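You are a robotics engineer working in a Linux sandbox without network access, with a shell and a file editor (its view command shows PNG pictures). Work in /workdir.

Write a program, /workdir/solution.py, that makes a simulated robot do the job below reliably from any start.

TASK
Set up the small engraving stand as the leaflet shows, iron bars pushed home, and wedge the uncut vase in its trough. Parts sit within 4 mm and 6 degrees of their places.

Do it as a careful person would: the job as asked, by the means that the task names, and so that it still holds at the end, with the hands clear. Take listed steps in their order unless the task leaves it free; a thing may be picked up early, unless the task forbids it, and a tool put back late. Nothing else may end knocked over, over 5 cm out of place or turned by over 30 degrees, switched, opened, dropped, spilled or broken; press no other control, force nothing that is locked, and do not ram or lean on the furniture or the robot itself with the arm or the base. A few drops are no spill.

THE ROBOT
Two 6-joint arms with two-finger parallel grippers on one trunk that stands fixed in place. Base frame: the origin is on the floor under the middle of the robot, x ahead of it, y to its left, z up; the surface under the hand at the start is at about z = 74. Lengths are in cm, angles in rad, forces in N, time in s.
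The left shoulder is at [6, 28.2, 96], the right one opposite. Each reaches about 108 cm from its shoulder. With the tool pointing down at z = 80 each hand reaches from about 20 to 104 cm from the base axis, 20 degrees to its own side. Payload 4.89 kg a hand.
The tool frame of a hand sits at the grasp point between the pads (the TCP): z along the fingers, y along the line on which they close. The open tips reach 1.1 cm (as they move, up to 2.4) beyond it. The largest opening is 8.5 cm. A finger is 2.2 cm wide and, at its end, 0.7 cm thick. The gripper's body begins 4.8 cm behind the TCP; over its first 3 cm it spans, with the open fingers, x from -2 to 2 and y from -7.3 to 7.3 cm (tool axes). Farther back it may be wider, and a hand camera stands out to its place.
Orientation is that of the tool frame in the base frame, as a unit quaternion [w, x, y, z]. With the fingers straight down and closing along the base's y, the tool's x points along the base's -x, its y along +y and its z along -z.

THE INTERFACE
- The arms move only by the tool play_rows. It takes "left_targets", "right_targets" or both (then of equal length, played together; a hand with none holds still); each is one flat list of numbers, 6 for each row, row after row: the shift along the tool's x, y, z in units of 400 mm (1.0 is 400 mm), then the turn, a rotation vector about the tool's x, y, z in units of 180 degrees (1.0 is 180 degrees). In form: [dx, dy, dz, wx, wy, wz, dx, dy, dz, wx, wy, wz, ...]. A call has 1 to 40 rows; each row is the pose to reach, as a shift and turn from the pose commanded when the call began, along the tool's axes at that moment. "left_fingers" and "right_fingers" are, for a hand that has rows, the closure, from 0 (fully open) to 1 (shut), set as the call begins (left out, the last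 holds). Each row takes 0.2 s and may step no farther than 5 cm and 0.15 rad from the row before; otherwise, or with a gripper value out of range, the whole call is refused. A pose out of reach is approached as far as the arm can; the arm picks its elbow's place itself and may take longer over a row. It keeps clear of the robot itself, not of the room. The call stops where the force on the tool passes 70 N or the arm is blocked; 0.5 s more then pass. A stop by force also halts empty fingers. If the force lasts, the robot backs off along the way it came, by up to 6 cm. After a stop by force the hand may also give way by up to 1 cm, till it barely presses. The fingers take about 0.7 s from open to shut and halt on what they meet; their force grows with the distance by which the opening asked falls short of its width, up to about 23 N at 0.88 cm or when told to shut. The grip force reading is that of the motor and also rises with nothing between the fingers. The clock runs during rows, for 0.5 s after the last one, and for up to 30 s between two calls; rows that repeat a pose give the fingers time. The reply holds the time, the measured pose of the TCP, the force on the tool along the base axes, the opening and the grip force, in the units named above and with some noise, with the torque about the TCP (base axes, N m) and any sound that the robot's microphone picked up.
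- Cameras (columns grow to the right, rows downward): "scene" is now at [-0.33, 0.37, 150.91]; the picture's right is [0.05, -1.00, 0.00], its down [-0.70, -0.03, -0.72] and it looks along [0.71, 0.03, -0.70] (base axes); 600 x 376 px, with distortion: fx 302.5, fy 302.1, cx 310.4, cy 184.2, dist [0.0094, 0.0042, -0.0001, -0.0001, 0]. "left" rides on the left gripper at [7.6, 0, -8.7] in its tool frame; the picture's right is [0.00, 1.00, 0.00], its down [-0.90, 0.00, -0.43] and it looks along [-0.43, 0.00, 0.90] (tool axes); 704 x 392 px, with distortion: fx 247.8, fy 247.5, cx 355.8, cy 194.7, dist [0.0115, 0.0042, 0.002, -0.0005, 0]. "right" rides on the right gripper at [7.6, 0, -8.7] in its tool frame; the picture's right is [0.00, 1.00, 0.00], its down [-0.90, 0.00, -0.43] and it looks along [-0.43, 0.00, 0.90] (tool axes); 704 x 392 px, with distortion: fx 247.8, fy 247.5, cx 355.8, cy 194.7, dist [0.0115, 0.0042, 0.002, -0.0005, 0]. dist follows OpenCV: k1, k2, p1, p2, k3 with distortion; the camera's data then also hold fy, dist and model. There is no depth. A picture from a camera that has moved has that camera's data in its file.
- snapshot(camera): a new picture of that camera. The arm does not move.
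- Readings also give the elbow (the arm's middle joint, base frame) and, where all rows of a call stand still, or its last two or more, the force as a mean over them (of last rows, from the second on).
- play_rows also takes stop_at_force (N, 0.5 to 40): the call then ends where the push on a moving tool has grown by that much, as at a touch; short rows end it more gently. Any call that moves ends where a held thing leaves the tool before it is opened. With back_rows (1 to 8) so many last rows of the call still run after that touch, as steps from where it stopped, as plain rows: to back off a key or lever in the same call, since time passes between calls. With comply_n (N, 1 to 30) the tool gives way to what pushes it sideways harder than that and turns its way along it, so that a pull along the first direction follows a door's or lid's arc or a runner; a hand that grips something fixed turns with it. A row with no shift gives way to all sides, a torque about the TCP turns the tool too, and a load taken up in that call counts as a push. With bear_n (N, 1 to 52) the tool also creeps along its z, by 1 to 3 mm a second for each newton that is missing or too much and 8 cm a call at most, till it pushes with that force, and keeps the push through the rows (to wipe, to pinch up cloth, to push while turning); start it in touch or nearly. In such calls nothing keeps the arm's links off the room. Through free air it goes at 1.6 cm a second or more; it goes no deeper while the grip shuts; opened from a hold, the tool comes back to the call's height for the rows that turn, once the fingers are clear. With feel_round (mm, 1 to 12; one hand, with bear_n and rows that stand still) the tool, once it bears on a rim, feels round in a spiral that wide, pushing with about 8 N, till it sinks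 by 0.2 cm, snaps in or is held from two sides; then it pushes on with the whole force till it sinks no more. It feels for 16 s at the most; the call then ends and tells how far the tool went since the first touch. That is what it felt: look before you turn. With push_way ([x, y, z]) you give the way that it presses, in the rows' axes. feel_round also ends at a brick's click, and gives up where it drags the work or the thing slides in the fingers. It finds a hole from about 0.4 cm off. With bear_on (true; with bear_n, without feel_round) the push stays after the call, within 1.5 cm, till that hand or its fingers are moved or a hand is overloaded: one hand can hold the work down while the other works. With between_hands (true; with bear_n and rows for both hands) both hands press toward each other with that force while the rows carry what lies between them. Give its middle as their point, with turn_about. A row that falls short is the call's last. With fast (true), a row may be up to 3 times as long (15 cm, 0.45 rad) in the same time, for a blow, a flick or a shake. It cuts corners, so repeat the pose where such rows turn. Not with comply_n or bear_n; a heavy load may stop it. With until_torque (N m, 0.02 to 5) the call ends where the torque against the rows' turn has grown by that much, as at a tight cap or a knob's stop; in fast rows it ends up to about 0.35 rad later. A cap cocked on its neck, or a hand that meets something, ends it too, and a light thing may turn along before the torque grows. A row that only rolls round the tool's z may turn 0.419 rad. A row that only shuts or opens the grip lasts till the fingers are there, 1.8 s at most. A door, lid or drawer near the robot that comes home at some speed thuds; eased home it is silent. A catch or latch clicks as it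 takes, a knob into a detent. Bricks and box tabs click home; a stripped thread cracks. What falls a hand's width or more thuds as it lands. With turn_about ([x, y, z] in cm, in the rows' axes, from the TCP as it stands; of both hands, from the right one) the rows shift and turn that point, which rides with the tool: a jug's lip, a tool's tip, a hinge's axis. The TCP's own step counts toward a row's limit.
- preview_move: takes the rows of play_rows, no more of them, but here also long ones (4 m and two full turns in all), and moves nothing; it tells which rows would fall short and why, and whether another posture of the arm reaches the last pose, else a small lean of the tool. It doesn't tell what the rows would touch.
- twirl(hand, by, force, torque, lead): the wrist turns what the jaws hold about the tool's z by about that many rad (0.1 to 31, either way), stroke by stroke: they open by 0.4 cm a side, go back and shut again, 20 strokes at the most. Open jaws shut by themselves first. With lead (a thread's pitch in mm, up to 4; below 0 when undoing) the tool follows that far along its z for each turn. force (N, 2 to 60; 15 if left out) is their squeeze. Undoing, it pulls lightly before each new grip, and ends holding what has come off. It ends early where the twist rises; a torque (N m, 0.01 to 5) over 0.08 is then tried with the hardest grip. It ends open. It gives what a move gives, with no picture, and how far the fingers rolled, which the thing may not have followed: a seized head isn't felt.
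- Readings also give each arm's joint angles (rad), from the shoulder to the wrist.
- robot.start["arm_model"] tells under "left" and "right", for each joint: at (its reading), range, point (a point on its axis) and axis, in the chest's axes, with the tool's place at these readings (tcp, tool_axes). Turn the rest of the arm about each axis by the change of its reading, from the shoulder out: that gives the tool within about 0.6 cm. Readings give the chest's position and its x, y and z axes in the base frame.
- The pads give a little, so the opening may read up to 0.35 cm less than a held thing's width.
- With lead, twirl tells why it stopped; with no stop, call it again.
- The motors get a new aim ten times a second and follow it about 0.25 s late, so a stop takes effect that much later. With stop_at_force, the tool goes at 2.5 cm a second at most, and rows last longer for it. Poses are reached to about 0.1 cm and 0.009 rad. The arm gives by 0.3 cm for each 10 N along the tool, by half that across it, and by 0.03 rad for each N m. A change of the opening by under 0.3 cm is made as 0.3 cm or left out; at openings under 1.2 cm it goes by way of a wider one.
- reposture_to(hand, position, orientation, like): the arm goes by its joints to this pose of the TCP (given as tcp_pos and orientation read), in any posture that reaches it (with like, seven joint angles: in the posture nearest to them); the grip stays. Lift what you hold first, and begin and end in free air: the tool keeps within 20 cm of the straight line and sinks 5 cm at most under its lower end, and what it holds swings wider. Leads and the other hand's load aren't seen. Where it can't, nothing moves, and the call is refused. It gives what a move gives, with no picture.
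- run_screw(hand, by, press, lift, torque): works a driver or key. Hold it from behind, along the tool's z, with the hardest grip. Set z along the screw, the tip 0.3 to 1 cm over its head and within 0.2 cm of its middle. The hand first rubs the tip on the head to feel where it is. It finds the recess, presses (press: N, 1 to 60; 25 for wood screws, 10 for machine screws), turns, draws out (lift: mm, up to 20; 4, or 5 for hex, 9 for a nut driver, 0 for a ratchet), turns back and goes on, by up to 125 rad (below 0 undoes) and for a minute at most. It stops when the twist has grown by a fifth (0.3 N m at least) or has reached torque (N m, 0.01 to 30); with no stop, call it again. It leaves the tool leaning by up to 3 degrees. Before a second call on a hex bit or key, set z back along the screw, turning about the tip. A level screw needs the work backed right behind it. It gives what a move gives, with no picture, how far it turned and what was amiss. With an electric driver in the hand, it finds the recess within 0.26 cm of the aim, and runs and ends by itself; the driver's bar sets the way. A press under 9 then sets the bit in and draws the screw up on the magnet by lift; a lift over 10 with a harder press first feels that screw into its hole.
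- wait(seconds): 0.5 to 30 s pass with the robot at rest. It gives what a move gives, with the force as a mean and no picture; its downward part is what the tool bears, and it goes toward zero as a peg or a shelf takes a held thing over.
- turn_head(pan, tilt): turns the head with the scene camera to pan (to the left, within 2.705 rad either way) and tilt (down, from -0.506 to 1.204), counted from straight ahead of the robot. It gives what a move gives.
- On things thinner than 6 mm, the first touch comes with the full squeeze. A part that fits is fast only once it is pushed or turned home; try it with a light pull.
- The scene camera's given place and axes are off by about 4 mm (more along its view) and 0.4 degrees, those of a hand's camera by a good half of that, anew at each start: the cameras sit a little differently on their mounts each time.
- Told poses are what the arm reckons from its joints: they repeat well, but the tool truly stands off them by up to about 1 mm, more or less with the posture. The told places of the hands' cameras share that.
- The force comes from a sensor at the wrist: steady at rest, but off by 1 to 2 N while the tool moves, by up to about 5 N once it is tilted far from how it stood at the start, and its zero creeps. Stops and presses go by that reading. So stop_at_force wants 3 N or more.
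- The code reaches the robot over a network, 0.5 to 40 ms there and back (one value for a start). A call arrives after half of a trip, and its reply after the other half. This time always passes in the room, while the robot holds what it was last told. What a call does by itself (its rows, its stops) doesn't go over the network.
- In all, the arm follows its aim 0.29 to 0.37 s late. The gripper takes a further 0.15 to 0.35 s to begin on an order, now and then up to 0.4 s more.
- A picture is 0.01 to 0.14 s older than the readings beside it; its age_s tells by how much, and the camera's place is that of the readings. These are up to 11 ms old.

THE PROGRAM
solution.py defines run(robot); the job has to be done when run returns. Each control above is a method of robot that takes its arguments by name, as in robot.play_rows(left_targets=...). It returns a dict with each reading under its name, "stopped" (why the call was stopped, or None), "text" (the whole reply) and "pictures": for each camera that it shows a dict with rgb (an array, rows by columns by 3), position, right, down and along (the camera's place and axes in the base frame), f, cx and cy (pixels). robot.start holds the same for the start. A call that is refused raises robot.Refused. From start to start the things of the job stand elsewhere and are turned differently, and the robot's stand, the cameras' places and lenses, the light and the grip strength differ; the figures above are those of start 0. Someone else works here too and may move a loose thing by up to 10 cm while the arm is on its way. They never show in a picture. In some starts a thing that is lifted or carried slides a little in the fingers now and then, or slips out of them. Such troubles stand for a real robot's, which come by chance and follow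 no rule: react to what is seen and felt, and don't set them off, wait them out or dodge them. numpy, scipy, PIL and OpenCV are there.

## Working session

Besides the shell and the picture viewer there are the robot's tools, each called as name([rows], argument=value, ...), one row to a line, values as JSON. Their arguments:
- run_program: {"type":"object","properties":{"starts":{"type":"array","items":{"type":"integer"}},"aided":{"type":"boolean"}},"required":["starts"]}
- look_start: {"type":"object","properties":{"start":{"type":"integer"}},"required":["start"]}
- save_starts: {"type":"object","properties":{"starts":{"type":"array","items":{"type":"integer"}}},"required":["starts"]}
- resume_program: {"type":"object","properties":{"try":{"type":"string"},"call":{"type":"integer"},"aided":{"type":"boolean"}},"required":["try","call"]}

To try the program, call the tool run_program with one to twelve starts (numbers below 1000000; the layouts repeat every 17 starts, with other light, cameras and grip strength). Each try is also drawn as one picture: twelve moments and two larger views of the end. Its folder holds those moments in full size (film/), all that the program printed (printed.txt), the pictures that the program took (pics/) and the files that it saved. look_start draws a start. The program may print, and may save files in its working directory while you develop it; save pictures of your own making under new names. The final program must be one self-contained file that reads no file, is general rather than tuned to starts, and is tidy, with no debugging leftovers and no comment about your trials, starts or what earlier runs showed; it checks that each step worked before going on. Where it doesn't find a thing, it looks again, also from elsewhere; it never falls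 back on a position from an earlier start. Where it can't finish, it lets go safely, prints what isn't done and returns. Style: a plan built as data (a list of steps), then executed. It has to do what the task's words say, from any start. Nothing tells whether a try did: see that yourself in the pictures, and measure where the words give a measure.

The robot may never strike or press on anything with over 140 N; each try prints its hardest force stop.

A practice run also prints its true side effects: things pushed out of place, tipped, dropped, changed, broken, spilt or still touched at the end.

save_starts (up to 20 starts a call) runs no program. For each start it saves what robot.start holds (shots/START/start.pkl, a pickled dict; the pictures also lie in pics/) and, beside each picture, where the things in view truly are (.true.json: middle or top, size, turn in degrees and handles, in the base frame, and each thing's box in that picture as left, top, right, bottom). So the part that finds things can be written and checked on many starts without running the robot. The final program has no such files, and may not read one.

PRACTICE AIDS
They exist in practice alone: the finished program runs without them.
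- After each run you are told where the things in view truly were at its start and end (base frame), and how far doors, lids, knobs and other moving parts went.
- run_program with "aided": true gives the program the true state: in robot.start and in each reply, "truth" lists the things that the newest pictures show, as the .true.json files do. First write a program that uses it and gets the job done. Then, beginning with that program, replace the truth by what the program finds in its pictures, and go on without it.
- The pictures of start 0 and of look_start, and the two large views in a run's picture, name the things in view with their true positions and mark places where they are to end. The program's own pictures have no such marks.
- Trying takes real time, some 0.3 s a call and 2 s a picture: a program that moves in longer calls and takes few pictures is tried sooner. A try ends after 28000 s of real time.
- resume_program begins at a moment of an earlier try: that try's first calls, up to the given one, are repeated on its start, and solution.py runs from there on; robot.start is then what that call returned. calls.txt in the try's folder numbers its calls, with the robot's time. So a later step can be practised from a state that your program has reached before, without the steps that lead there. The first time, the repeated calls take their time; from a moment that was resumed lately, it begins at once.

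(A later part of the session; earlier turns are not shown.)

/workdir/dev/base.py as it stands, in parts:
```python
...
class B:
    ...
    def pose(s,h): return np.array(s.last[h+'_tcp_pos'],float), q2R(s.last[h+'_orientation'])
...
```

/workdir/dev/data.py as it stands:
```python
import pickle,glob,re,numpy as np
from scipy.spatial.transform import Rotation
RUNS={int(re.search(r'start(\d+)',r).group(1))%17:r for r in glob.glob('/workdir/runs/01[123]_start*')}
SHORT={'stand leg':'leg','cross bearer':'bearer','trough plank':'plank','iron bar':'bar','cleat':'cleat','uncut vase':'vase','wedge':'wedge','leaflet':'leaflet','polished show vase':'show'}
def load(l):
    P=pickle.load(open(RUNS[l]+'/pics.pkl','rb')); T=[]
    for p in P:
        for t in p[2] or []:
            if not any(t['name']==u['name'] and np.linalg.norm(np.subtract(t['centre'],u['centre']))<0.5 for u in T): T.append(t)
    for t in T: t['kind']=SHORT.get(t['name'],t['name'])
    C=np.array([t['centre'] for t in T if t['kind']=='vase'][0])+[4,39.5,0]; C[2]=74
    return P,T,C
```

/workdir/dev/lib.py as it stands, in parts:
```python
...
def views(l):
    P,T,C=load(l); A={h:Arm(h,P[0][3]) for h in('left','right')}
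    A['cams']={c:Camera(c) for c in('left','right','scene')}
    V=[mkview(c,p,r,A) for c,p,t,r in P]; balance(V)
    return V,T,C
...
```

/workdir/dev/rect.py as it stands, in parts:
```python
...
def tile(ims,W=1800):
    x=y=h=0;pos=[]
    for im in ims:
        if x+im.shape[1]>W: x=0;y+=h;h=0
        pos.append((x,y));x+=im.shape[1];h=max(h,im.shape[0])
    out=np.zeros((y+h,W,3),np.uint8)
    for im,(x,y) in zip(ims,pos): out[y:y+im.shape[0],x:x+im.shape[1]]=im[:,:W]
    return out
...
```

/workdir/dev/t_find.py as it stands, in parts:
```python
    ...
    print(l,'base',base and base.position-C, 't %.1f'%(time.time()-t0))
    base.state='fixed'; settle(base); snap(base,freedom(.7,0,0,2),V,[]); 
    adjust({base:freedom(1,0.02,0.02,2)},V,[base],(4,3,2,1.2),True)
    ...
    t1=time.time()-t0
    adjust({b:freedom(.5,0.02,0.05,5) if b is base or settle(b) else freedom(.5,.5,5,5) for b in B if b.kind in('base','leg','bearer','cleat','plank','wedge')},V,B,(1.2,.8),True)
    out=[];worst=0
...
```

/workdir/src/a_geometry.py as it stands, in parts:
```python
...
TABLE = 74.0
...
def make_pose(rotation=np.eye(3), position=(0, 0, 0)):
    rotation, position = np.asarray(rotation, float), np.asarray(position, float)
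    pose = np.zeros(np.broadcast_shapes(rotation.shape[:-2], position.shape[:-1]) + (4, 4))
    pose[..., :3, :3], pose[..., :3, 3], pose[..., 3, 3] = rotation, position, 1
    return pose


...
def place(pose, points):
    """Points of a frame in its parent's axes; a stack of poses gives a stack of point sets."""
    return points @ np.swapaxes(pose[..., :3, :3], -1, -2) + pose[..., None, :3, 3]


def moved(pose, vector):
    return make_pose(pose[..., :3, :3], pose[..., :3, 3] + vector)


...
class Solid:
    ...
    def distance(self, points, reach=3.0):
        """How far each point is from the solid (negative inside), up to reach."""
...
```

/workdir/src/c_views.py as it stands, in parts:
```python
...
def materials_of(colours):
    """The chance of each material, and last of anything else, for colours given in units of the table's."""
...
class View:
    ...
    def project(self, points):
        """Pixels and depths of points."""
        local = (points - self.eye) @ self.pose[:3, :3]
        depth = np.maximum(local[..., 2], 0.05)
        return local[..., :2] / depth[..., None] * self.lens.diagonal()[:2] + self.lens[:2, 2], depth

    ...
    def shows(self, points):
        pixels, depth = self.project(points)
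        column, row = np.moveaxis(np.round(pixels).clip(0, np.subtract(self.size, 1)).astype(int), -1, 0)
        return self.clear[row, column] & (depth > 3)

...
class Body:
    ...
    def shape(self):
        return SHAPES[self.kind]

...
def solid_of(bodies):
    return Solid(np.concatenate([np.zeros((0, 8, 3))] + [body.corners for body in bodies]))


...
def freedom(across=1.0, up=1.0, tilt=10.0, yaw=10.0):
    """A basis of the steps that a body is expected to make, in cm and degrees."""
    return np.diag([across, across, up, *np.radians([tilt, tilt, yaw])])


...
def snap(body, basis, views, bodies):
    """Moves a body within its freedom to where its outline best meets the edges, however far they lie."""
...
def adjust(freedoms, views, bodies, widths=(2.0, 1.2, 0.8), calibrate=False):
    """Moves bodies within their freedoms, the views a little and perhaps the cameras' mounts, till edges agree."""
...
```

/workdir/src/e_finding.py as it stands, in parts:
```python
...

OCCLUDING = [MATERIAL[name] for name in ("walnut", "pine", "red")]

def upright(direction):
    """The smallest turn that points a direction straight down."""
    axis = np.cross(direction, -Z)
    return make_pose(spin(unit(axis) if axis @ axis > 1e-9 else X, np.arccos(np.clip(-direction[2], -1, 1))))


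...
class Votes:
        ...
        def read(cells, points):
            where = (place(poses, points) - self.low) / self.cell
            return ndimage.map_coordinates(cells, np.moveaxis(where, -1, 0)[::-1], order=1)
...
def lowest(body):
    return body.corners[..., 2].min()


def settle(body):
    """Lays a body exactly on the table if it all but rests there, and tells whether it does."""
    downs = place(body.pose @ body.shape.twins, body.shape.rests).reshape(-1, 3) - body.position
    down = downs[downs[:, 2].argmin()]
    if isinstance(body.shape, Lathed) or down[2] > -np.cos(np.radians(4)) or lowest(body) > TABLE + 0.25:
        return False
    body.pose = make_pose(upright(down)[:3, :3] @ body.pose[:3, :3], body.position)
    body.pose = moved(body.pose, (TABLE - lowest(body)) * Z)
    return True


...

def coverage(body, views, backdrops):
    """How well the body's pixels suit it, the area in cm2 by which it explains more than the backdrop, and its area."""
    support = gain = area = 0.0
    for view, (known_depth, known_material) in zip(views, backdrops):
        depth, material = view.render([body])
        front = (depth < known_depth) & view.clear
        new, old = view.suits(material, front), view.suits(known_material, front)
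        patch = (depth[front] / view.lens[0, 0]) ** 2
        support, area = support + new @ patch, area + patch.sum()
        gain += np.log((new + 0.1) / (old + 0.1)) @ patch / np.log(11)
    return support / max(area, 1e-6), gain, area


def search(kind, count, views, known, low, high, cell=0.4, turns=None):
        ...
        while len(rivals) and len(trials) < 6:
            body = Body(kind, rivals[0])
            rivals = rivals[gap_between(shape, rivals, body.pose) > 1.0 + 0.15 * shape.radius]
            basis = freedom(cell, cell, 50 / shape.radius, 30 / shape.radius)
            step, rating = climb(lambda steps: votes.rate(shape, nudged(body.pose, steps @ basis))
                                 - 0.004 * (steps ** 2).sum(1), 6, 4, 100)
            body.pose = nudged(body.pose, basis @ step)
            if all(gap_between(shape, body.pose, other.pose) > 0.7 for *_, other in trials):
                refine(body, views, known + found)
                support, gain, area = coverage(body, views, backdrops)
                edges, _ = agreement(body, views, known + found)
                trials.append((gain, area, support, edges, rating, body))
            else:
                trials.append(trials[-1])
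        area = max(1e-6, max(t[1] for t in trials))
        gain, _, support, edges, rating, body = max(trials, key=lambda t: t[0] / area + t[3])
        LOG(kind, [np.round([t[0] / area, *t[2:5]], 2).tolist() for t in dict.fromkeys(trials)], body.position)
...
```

```bash
cd /workdir && python3 - <<'E'
s=open('src/e_finding.py').read()
old=s[s.index("def settle(body):"):s.index("def coverage(")]
new='''def settle(body, bodies):
    """Lays a body exactly on the table if it all but rests there or has nothing to lean on, and tells whether it did."""
    downs = place(body.pose @ body.shape.twins, body.shape.rests).reshape(-1, 3) - body.position
    down = downs[downs[:, 2].argmin()]
    alone = solid_of([b for b in bodies if b is not body]).distance(place(body.pose, body.shape.points)).min() > 0.4
    resting = down[2] < -np.cos(np.radians(4)) and lowest(body) < TABLE + 0.25
    if isinstance(body.shape, Lathed) or not (alone or resting or body.kind in STANDING):
        return False
    body.pose = make_pose(upright(down)[:3, :3] @ body.pose[:3, :3], body.position)
    body.pose = moved(body.pose, (TABLE - lowest(body)) * Z)
    return True


def refine(body, views, bodies, loose=1.0):
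    """Fits a roughly placed body to the views."""
    tilt = loose * min(6.0, 25 / body.shape.radius)
    if body.kind not in STANDING:
        snap(body, freedom(0.3 * loose, 0.3 * loose, tilt, tilt), views, bodies)
        adjust({body: freedom(0.5, 0.5, 5, 5)}, views, bodies, (1.5, 1.0))
    if settle(body, bodies):
        snap(body, freedom(0.3 * loose, 0, 0, tilt), views, bodies)
        adjust({body: freedom(0.5, 0, 0, 5)}, views, bodies, (1.5, 1.0))


'''
s=s.replace(old,new).replace('''OCCLUDING = [''','''STANDING = ("base", "leaflet")
OCCLUDING = [''').replace("refine(body, views, known + found)","refine(body, views, known + found, cell / 0.4)")
open('src/e_finding.py','w').write(s)
s=open('dev/t_find.py').read()
s=s.replace("settle(base); ","").replace("settle(b)","settle(b,B)")
open('dev/t_find.py','w').write(s)
E
export OMP_NUM_THREADS=1 OPENBLAS_NUM_THREADS=1; (python3 dev/t_find.py 0 3 14 -v > /tmp/o1 2>&1 &  python3 dev/t_find.py 4 11 6 -v > /tmp/o2 2>&1; wait); cat /tmp/o1 /tmp/o2 | grep -E '^ +(bar|vase|leaflet|t) |^[0-9]'
cat > /tmp/t.py <<'E'
exec(open('dev/lib.py').read())
import pickle
PAL=np.array([(150,170,150),(80,100,80),(255,255,255),(200,0,200),(255,80,0),(0,60,130),(0,200,255),(0,0,255),(0,0,0),(0,255,0)],np.float32)
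ims=[]
for l,tg in((0,(-8,26,1)),(3,(-10,23,1)),(6,(10,21,1)),(4,(-4,-39,4)),(11,(-4,-39,4))):
    V,T,C=views(l); V=V[4:]; p=C+tg; V=sorted([v for v in V if v.shows(p+np.array([[0,0,0],[5,0,0],[-5,0,0]])).all()],key=lambda v:np.linalg.norm(v.eye-p))[:3]
    for v in V:
        u=v.project(p)[0]; im=(materials_of(v.smooth)@PAL).astype(np.uint8)
        for i in (v.rgb[:,:,::-1],im): ims.append(cv2.resize(cv2.getRectSubPix(np.ascontiguousarray(i),(150,150),u.tolist()),None,fx=2,fy=2)[::-1,::-1])
cv2.imwrite('pics/a.png',tile(ims))
E
python3 /tmp/t.py
```

```text
0 base [-0.21 -0.06  0.  ] t 0.3
     leaflet [[0.25, 0.81, 0.39, 0.38], [0.24, 0.8, 0.12, 0.36], [0.25, 0.81, 0.39, 0.37], [0.18, 0.73, 0.29, 0.36], [0.24, 0.79, 0.08, 0.35], [0.17, 0.77, 0.08, 0.34]] [109.36   4.31  74.  ]
     vase [[0.21, 0.67, 0.37, 0.43], [0.19, 0.65, 0.21, 0.4], [0.13, 0.62, 0.16, 0.39], [0.13, 0.6, 0.18, 0.38], [0.1, 0.59, 0.13, 0.39], [0.11, 0.58, 0.15, 0.37]] [ 72.48 -34.55  77.7 ]
     bar [[0.34, 0.78, 0.46, 0.69], [0.32, 0.77, 0.42, 0.67], [0.3, 0.75, 0.32, 0.62], [0.23, 0.7, 0.3, 0.61], [0.2, 0.7, 0.27, 0.59], [0.15, 0.65, 0.29, 0.58]] [64.94 41.58 74.68]
     bar [[0.23, 0.74, 0.13, 0.63], [0.23, 0.74, 0.13, 0.63], [0.22, 0.72, 0.13, 0.62], [0.21, 0.74, 0.14, 0.62], [0.23, 0.74, 0.14, 0.61], [0.2, 0.74, 0.14, 0.61]] [54.5  34.28 86.45]
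     bar [[0.24, 0.74, 0.15, 0.58], [0.24, 0.74, 0.14, 0.58], [0.22, 0.73, 0.14, 0.57], [0.23, 0.73, 0.13, 0.57], [0.23, 0.74, 0.15, 0.57], [0.24, 0.74, 0.14, 0.57]] [54.17 37.1  79.72]
     bar [[0.23, 0.74, 0.13, 0.57], [0.24, 0.74, 0.13, 0.57], [0.24, 0.74, 0.14, 0.57], [0.24, 0.75, 0.14, 0.58]] [54.13 43.04 79.07]
     bar [[0.23, 0.73, 0.13, 0.57], [0.23, 0.74, 0.14, 0.57], [-0.04, 0.68, 0.22, 0.42], [-0.02, 0.7, 0.23, 0.42], [-0.02, 0.69, 0.21, 0.4], [0.03, 0.68, 0.12, 0.26]] [54.07 41.47 77.82]
   t 23 base [-0.01  0.03 -0.02] wedge down [-1. -0. -0.] ['bar [-0.16  0.08 -0.02]', 'bar [-2.96 10.18 -1.32]', 'vase [-0.02 -0.05 -0.2 ]', 'leaflet [ 0.26  0.11 -0.  ]']
3 base [ 0.66 -1.16  0.  ] t 0.2
     leaflet [[0.2, 0.73, 0.35, 0.37], [0.21, 0.72, 0.14, 0.33], [0.21, 0.73, 0.11, 0.33], [0.15, 0.68, 0.07, 0.33], [0.19, 0.72, 0.11, 0.33], [0.1, 0.64, 0.27, 0.33]] [103.93 -19.66  74.  ]
     vase [[0.19, 0.68, 0.31, 0.44], [0.19, 0.67, 0.21, 0.41], [0.2, 0.68, 0.35, 0.41], [0.16, 0.65, 0.16, 0.41], [0.07, 0.59, 0.14, 0.39], [0.12, 0.61, 0.12, 0.38]] [ 67.29 -54.47  77.84]
     bar [[0.31, 0.78, 0.47, 0.73], [0.29, 0.77, 0.4, 0.72], [0.21, 0.73, 0.32, 0.65], [0.18, 0.69, 0.3, 0.64], [0.18, 0.69, 0.33, 0.63], [0.18, 0.71, 0.3, 0.61]] [67.15 27.87 74.61]
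     bar [[0.15, 0.69, 0.12, 0.6], [0.11, 0.67, 0.15, 0.59], [0.12, 0.68, 0.13, 0.58], [0.13, 0.67, 0.12, 0.58], [0.11, 0.66, 0.13, 0.58], [0.14, 0.67, 0.1, 0.56]] [49.43 21.84 86.37]
     bar [[0.07, 0.62, 0.23, 0.57], [0.07, 0.63, 0.22, 0.57], [0.04, 0.6, 0.24, 0.56], [0.13, 0.69, 0.11, 0.55], [0.13, 0.69, 0.12, 0.55], [0.11, 0.65, 0.19, 0.55]] [48.9  26.19 74.1 ]
   t 21 base [-0.12  0.06 -0.02] wedge down [-1. -0.  0.] ['leg [-0.19  0.16  0.  ]', 'bar [ 7.35 19.87 -0.59]', 'vase [-0.21  0.03 -0.06]']
14 base [ 0.08 -0.16  0.  ] t 0.2
     leaflet [[0.2, 0.75, 0.36, 0.4], [0.23, 0.77, 0.12, 0.38], [0.2, 0.76, 0.12, 0.37], [0.2, 0.75, 0.36, 0.37], [0.2, 0.77, 0.11, 0.37], [0.18, 0.72, 0.08, 0.36]] [82.82 -9.28 74.  ]
     vase [[0.22, 0.74, 0.39, 0.46], [0.2, 0.7, 0.19, 0.44], [0.16, 0.67, 0.17, 0.42], [0.22, 0.74, 0.39, 0.43], [0.11, 0.65, 0.14, 0.43], [0.11, 0.64, 0.15, 0.41]] [ 52.55 -54.43  77.81]
     bar [[0.23, 0.71, 0.52, 0.67], [0.21, 0.7, 0.43, 0.65], [0.13, 0.65, 0.35, 0.58], [0.11, 0.64, 0.34, 0.57], [0.1, 0.63, 0.36, 0.56], [0.11, 0.64, 0.34, 0.56]] [47.98  3.71 74.72]
     bar [[0.2, 0.69, 0.51, 0.62], [0.18, 0.67, 0.43, 0.6], [0.09, 0.62, 0.32, 0.55], [0.01, 0.57, 0.36, 0.53], [0.01, 0.57, 0.32, 0.53], [0.06, 0.61, 0.3, 0.53]] [49.26 21.62 74.69]
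   t 21 base [ 0.07  0.11 -0.02] wedge down [-1. -0.  0.] ['leaflet [0.22 0.12 0.  ]']
4 base [ 0.62 -0.38  0.  ] t 0.3
     leaflet [[0.21, 0.78, 0.41, 0.37], [0.19, 0.75, 0.18, 0.34], [0.15, 0.72, 0.32, 0.34], [0.22, 0.78, 0.18, 0.35], [0.19, 0.75, 0.08, 0.35], [0.21, 0.78, 0.41, 0.34]] [95.5   5.27 74.  ]
     vase [[0.21, 0.71, 0.27, 0.44], [0.19, 0.7, 0.19, 0.43], [0.2, 0.68, 0.15, 0.42], [0.17, 0.69, 0.2, 0.41], [0.21, 0.71, 0.32, 0.4], [0.15, 0.67, 0.15, 0.41]] [ 57.36 -34.47  77.83]
     bar [[0.25, 0.73, 0.45, 0.68], [0.27, 0.74, 0.53, 0.68], [0.16, 0.67, 0.38, 0.6], [0.17, 0.69, 0.38, 0.61], [0.14, 0.66, 0.37, 0.57], [0.14, 0.66, 0.34, 0.58]] [42.58  8.57 74.66]
     bar [[0.21, 0.72, 0.33, 0.65], [0.18, 0.7, 0.31, 0.63], [0.02, 0.59, 0.22, 0.57], [0.09, 0.64, 0.24, 0.57], [0.04, 0.61, 0.22, 0.56], [0.04, 0.6, 0.24, 0.55]] [42.46 37.77 74.59]
   t 21 base [-0.05  0.05 -0.02] wedge down [-1. -0. -0.] ['leg [ 0.01  0.17 -0.01]', 'leaflet [ 0.2   0.07 -0.  ]']
11 base [-0.45 -0.63  0.  ] t 0.2
     leaflet [[0.2, 0.74, 0.32, 0.37], [0.2, 0.74, 0.32, 0.36], [0.2, 0.73, 0.06, 0.34], [0.2, 0.74, 0.31, 0.34], [0.16, 0.7, 0.26, 0.33], [0.2, 0.74, 0.32, 0.35]] [97.19  3.23 74.  ]
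     vase [[0.2, 0.71, 0.24, 0.45], [0.2, 0.71, 0.2, 0.44], [0.16, 0.68, 0.14, 0.43], [0.18, 0.69, 0.15, 0.42], [0.15, 0.65, 0.1, 0.41], [0.2, 0.7, 0.24, 0.42]] [ 62.65 -45.36  77.01]
     bar [[0.24, 0.73, 0.4, 0.69], [0.23, 0.72, 0.36, 0.69], [0.12, 0.66, 0.28, 0.6], [0.14, 0.67, 0.28, 0.62], [0.15, 0.68, 0.28, 0.62], [0.09, 0.64, 0.27, 0.61]] [56.2  -4.52 74.56]
     bar [[0.08, 0.62, 0.31, 0.59], [0.06, 0.61, 0.3, 0.57], [-0.08, 0.53, 0.19, 0.51], [-0.03, 0.56, 0.21, 0.49], [-0.04, 0.54, 0.2, 0.5], [-0.07, 0.53, 0.21, 0.49]] [67.71 39.89 74.68]
   t 20 base [-0.   -0.02 -0.02] wedge down [-1.  0.  0.] ['vase [ 0.15 -0.86 -0.89]', 'leaflet [ 0.19 -0.07 -0.  ]']
6 base [ 1.18 -0.18  0.  ] t 0.2
     leaflet [[0.23, 0.77, 0.34, 0.39], [0.23, 0.77, 0.33, 0.38], [0.23, 0.76, 0.12, 0.37], [0.23, 0.77, 0.11, 0.35], [0.24, 0.77, 0.16, 0.36], [0.17, 0.75, 0.09, 0.35]] [100.53  -5.24  74.  ]
     vase [[0.22, 0.72, 0.4, 0.47], [0.21, 0.72, 0.21, 0.45], [0.21, 0.7, 0.19, 0.44], [0.16, 0.68, 0.18, 0.43], [0.18, 0.67, 0.16, 0.43], [0.21, 0.72, 0.4, 0.44]] [ 67.57 -44.61  77.77]
     bar [[0.07, 0.62, 0.36, 0.63], [0.05, 0.61, 0.32, 0.61], [-0.07, 0.54, 0.24, 0.53], [0.02, 0.59, 0.28, 0.55], [-0.08, 0.53, 0.24, 0.54], [-0.1, 0.51, 0.22, 0.48]] [83.55 16.46 74.58]
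     bar [[0.03, 0.59, 0.36, 0.56], [0.02, 0.59, 0.31, 0.55], [-0.07, 0.53, 0.26, 0.51], [-0.06, 0.54, 0.26, 0.5], [-0.08, 0.52, 0.25, 0.48], [-0.1, 0.51, 0.24, 0.47]] [62.22 16.16 74.72]
     bar [[-0.26, 0.36, 0.23, 0.49], [-0.26, 0.29, 0.22, 0.46], [-0.43, 0.29, 0.19, 0.37], [-0.45, 0.33, 0.16, 0.33]] [83.69 12.56 74.5 ]
     bar [[-0.2, 0.45, 0.23, 0.45], [-0.19, 0.46, 0.23, 0.43], [-0.25, 0.41, 0.23, 0.36], [-0.26, 0.39, 0.21, 0.32]] [65.62 17.26 74.58]
     bar [[-0.37, 0.17, 0.23, 0.42], [-0.38, 0.31, 0.23, 0.41]] [83.3  21.05 74.63]
   t 22 base [ 0.08 -0.02 -0.03] wedge down [-1.  0.  0.] ['leg [0.05 0.19 0.  ]', 'bar [21.35  0.26 -0.12]', 'leaflet [ 0.33 -0.04  0.  ]']
```

View /workdir/pics/a.png

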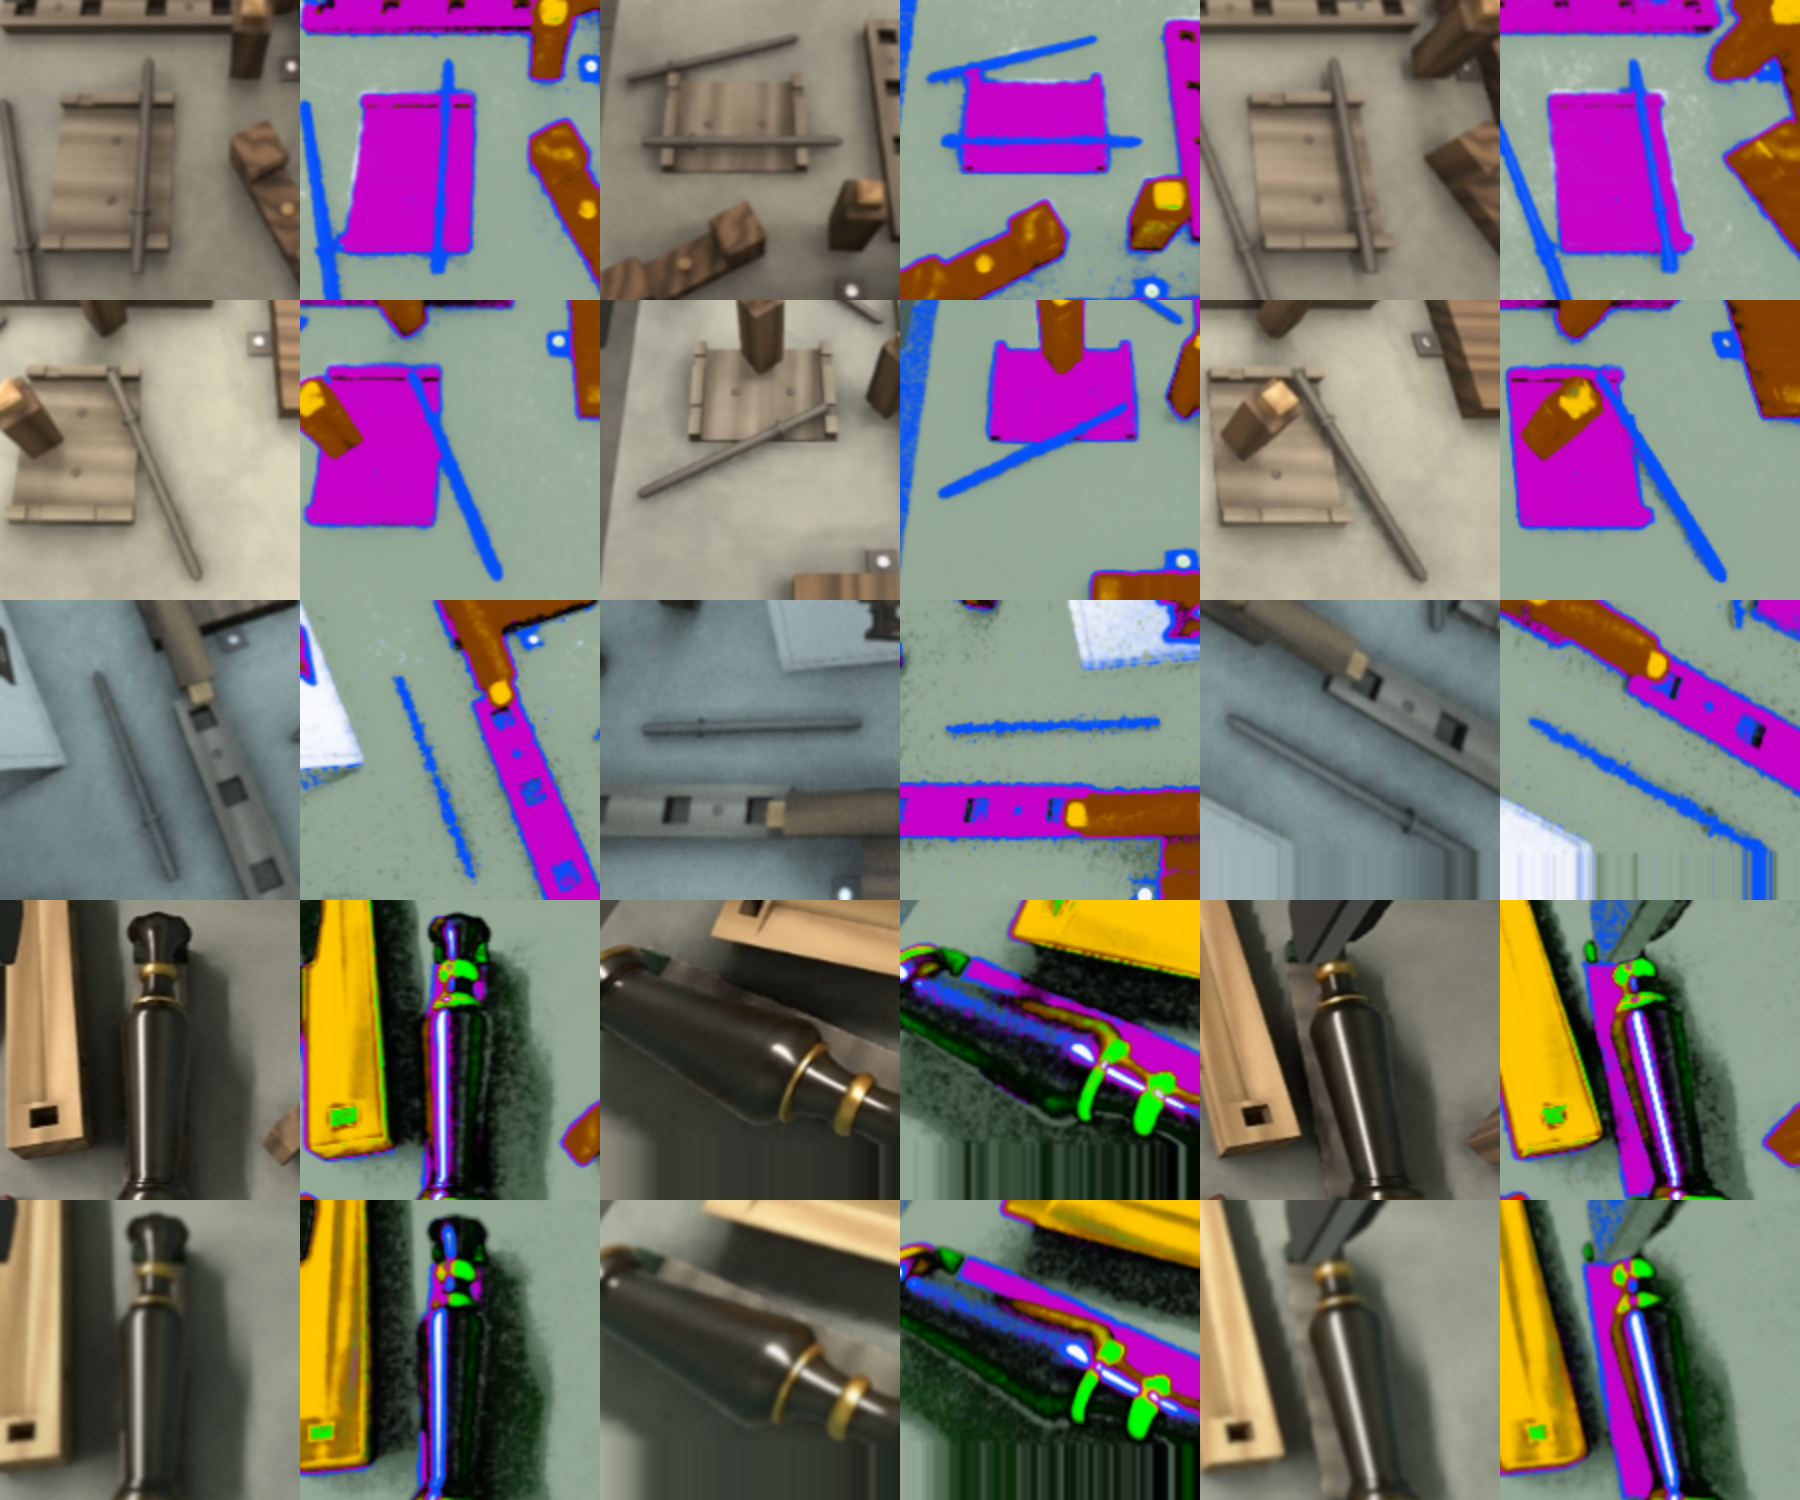

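```bash
cd /workdir && ls && ls src dev && wc src/*
```

```text
dev
pics
runs
shots
solution.py
src
start0
dev:
base.py
base2.py
cal.pkl
colours.pkl
data.py
dims.py
e1.py
e2.py
e3.py
e4.py
e5.py
e6.py
e7.py
e8.py
kin.py
lib.py
mont.py
rect.py
t_find.py

src:
a_geometry.py
b_shapes.py
c_views.py
d_arms.py
e_finding.py
  169   841  6735 src/a_geometry.py
  174  1269 10617 src/b_shapes.py
  303  1892 16065 src/c_views.py
  102   779  5832 src/d_arms.py
  173  1138  9854 src/e_finding.py
  921  5919 49103 total
```

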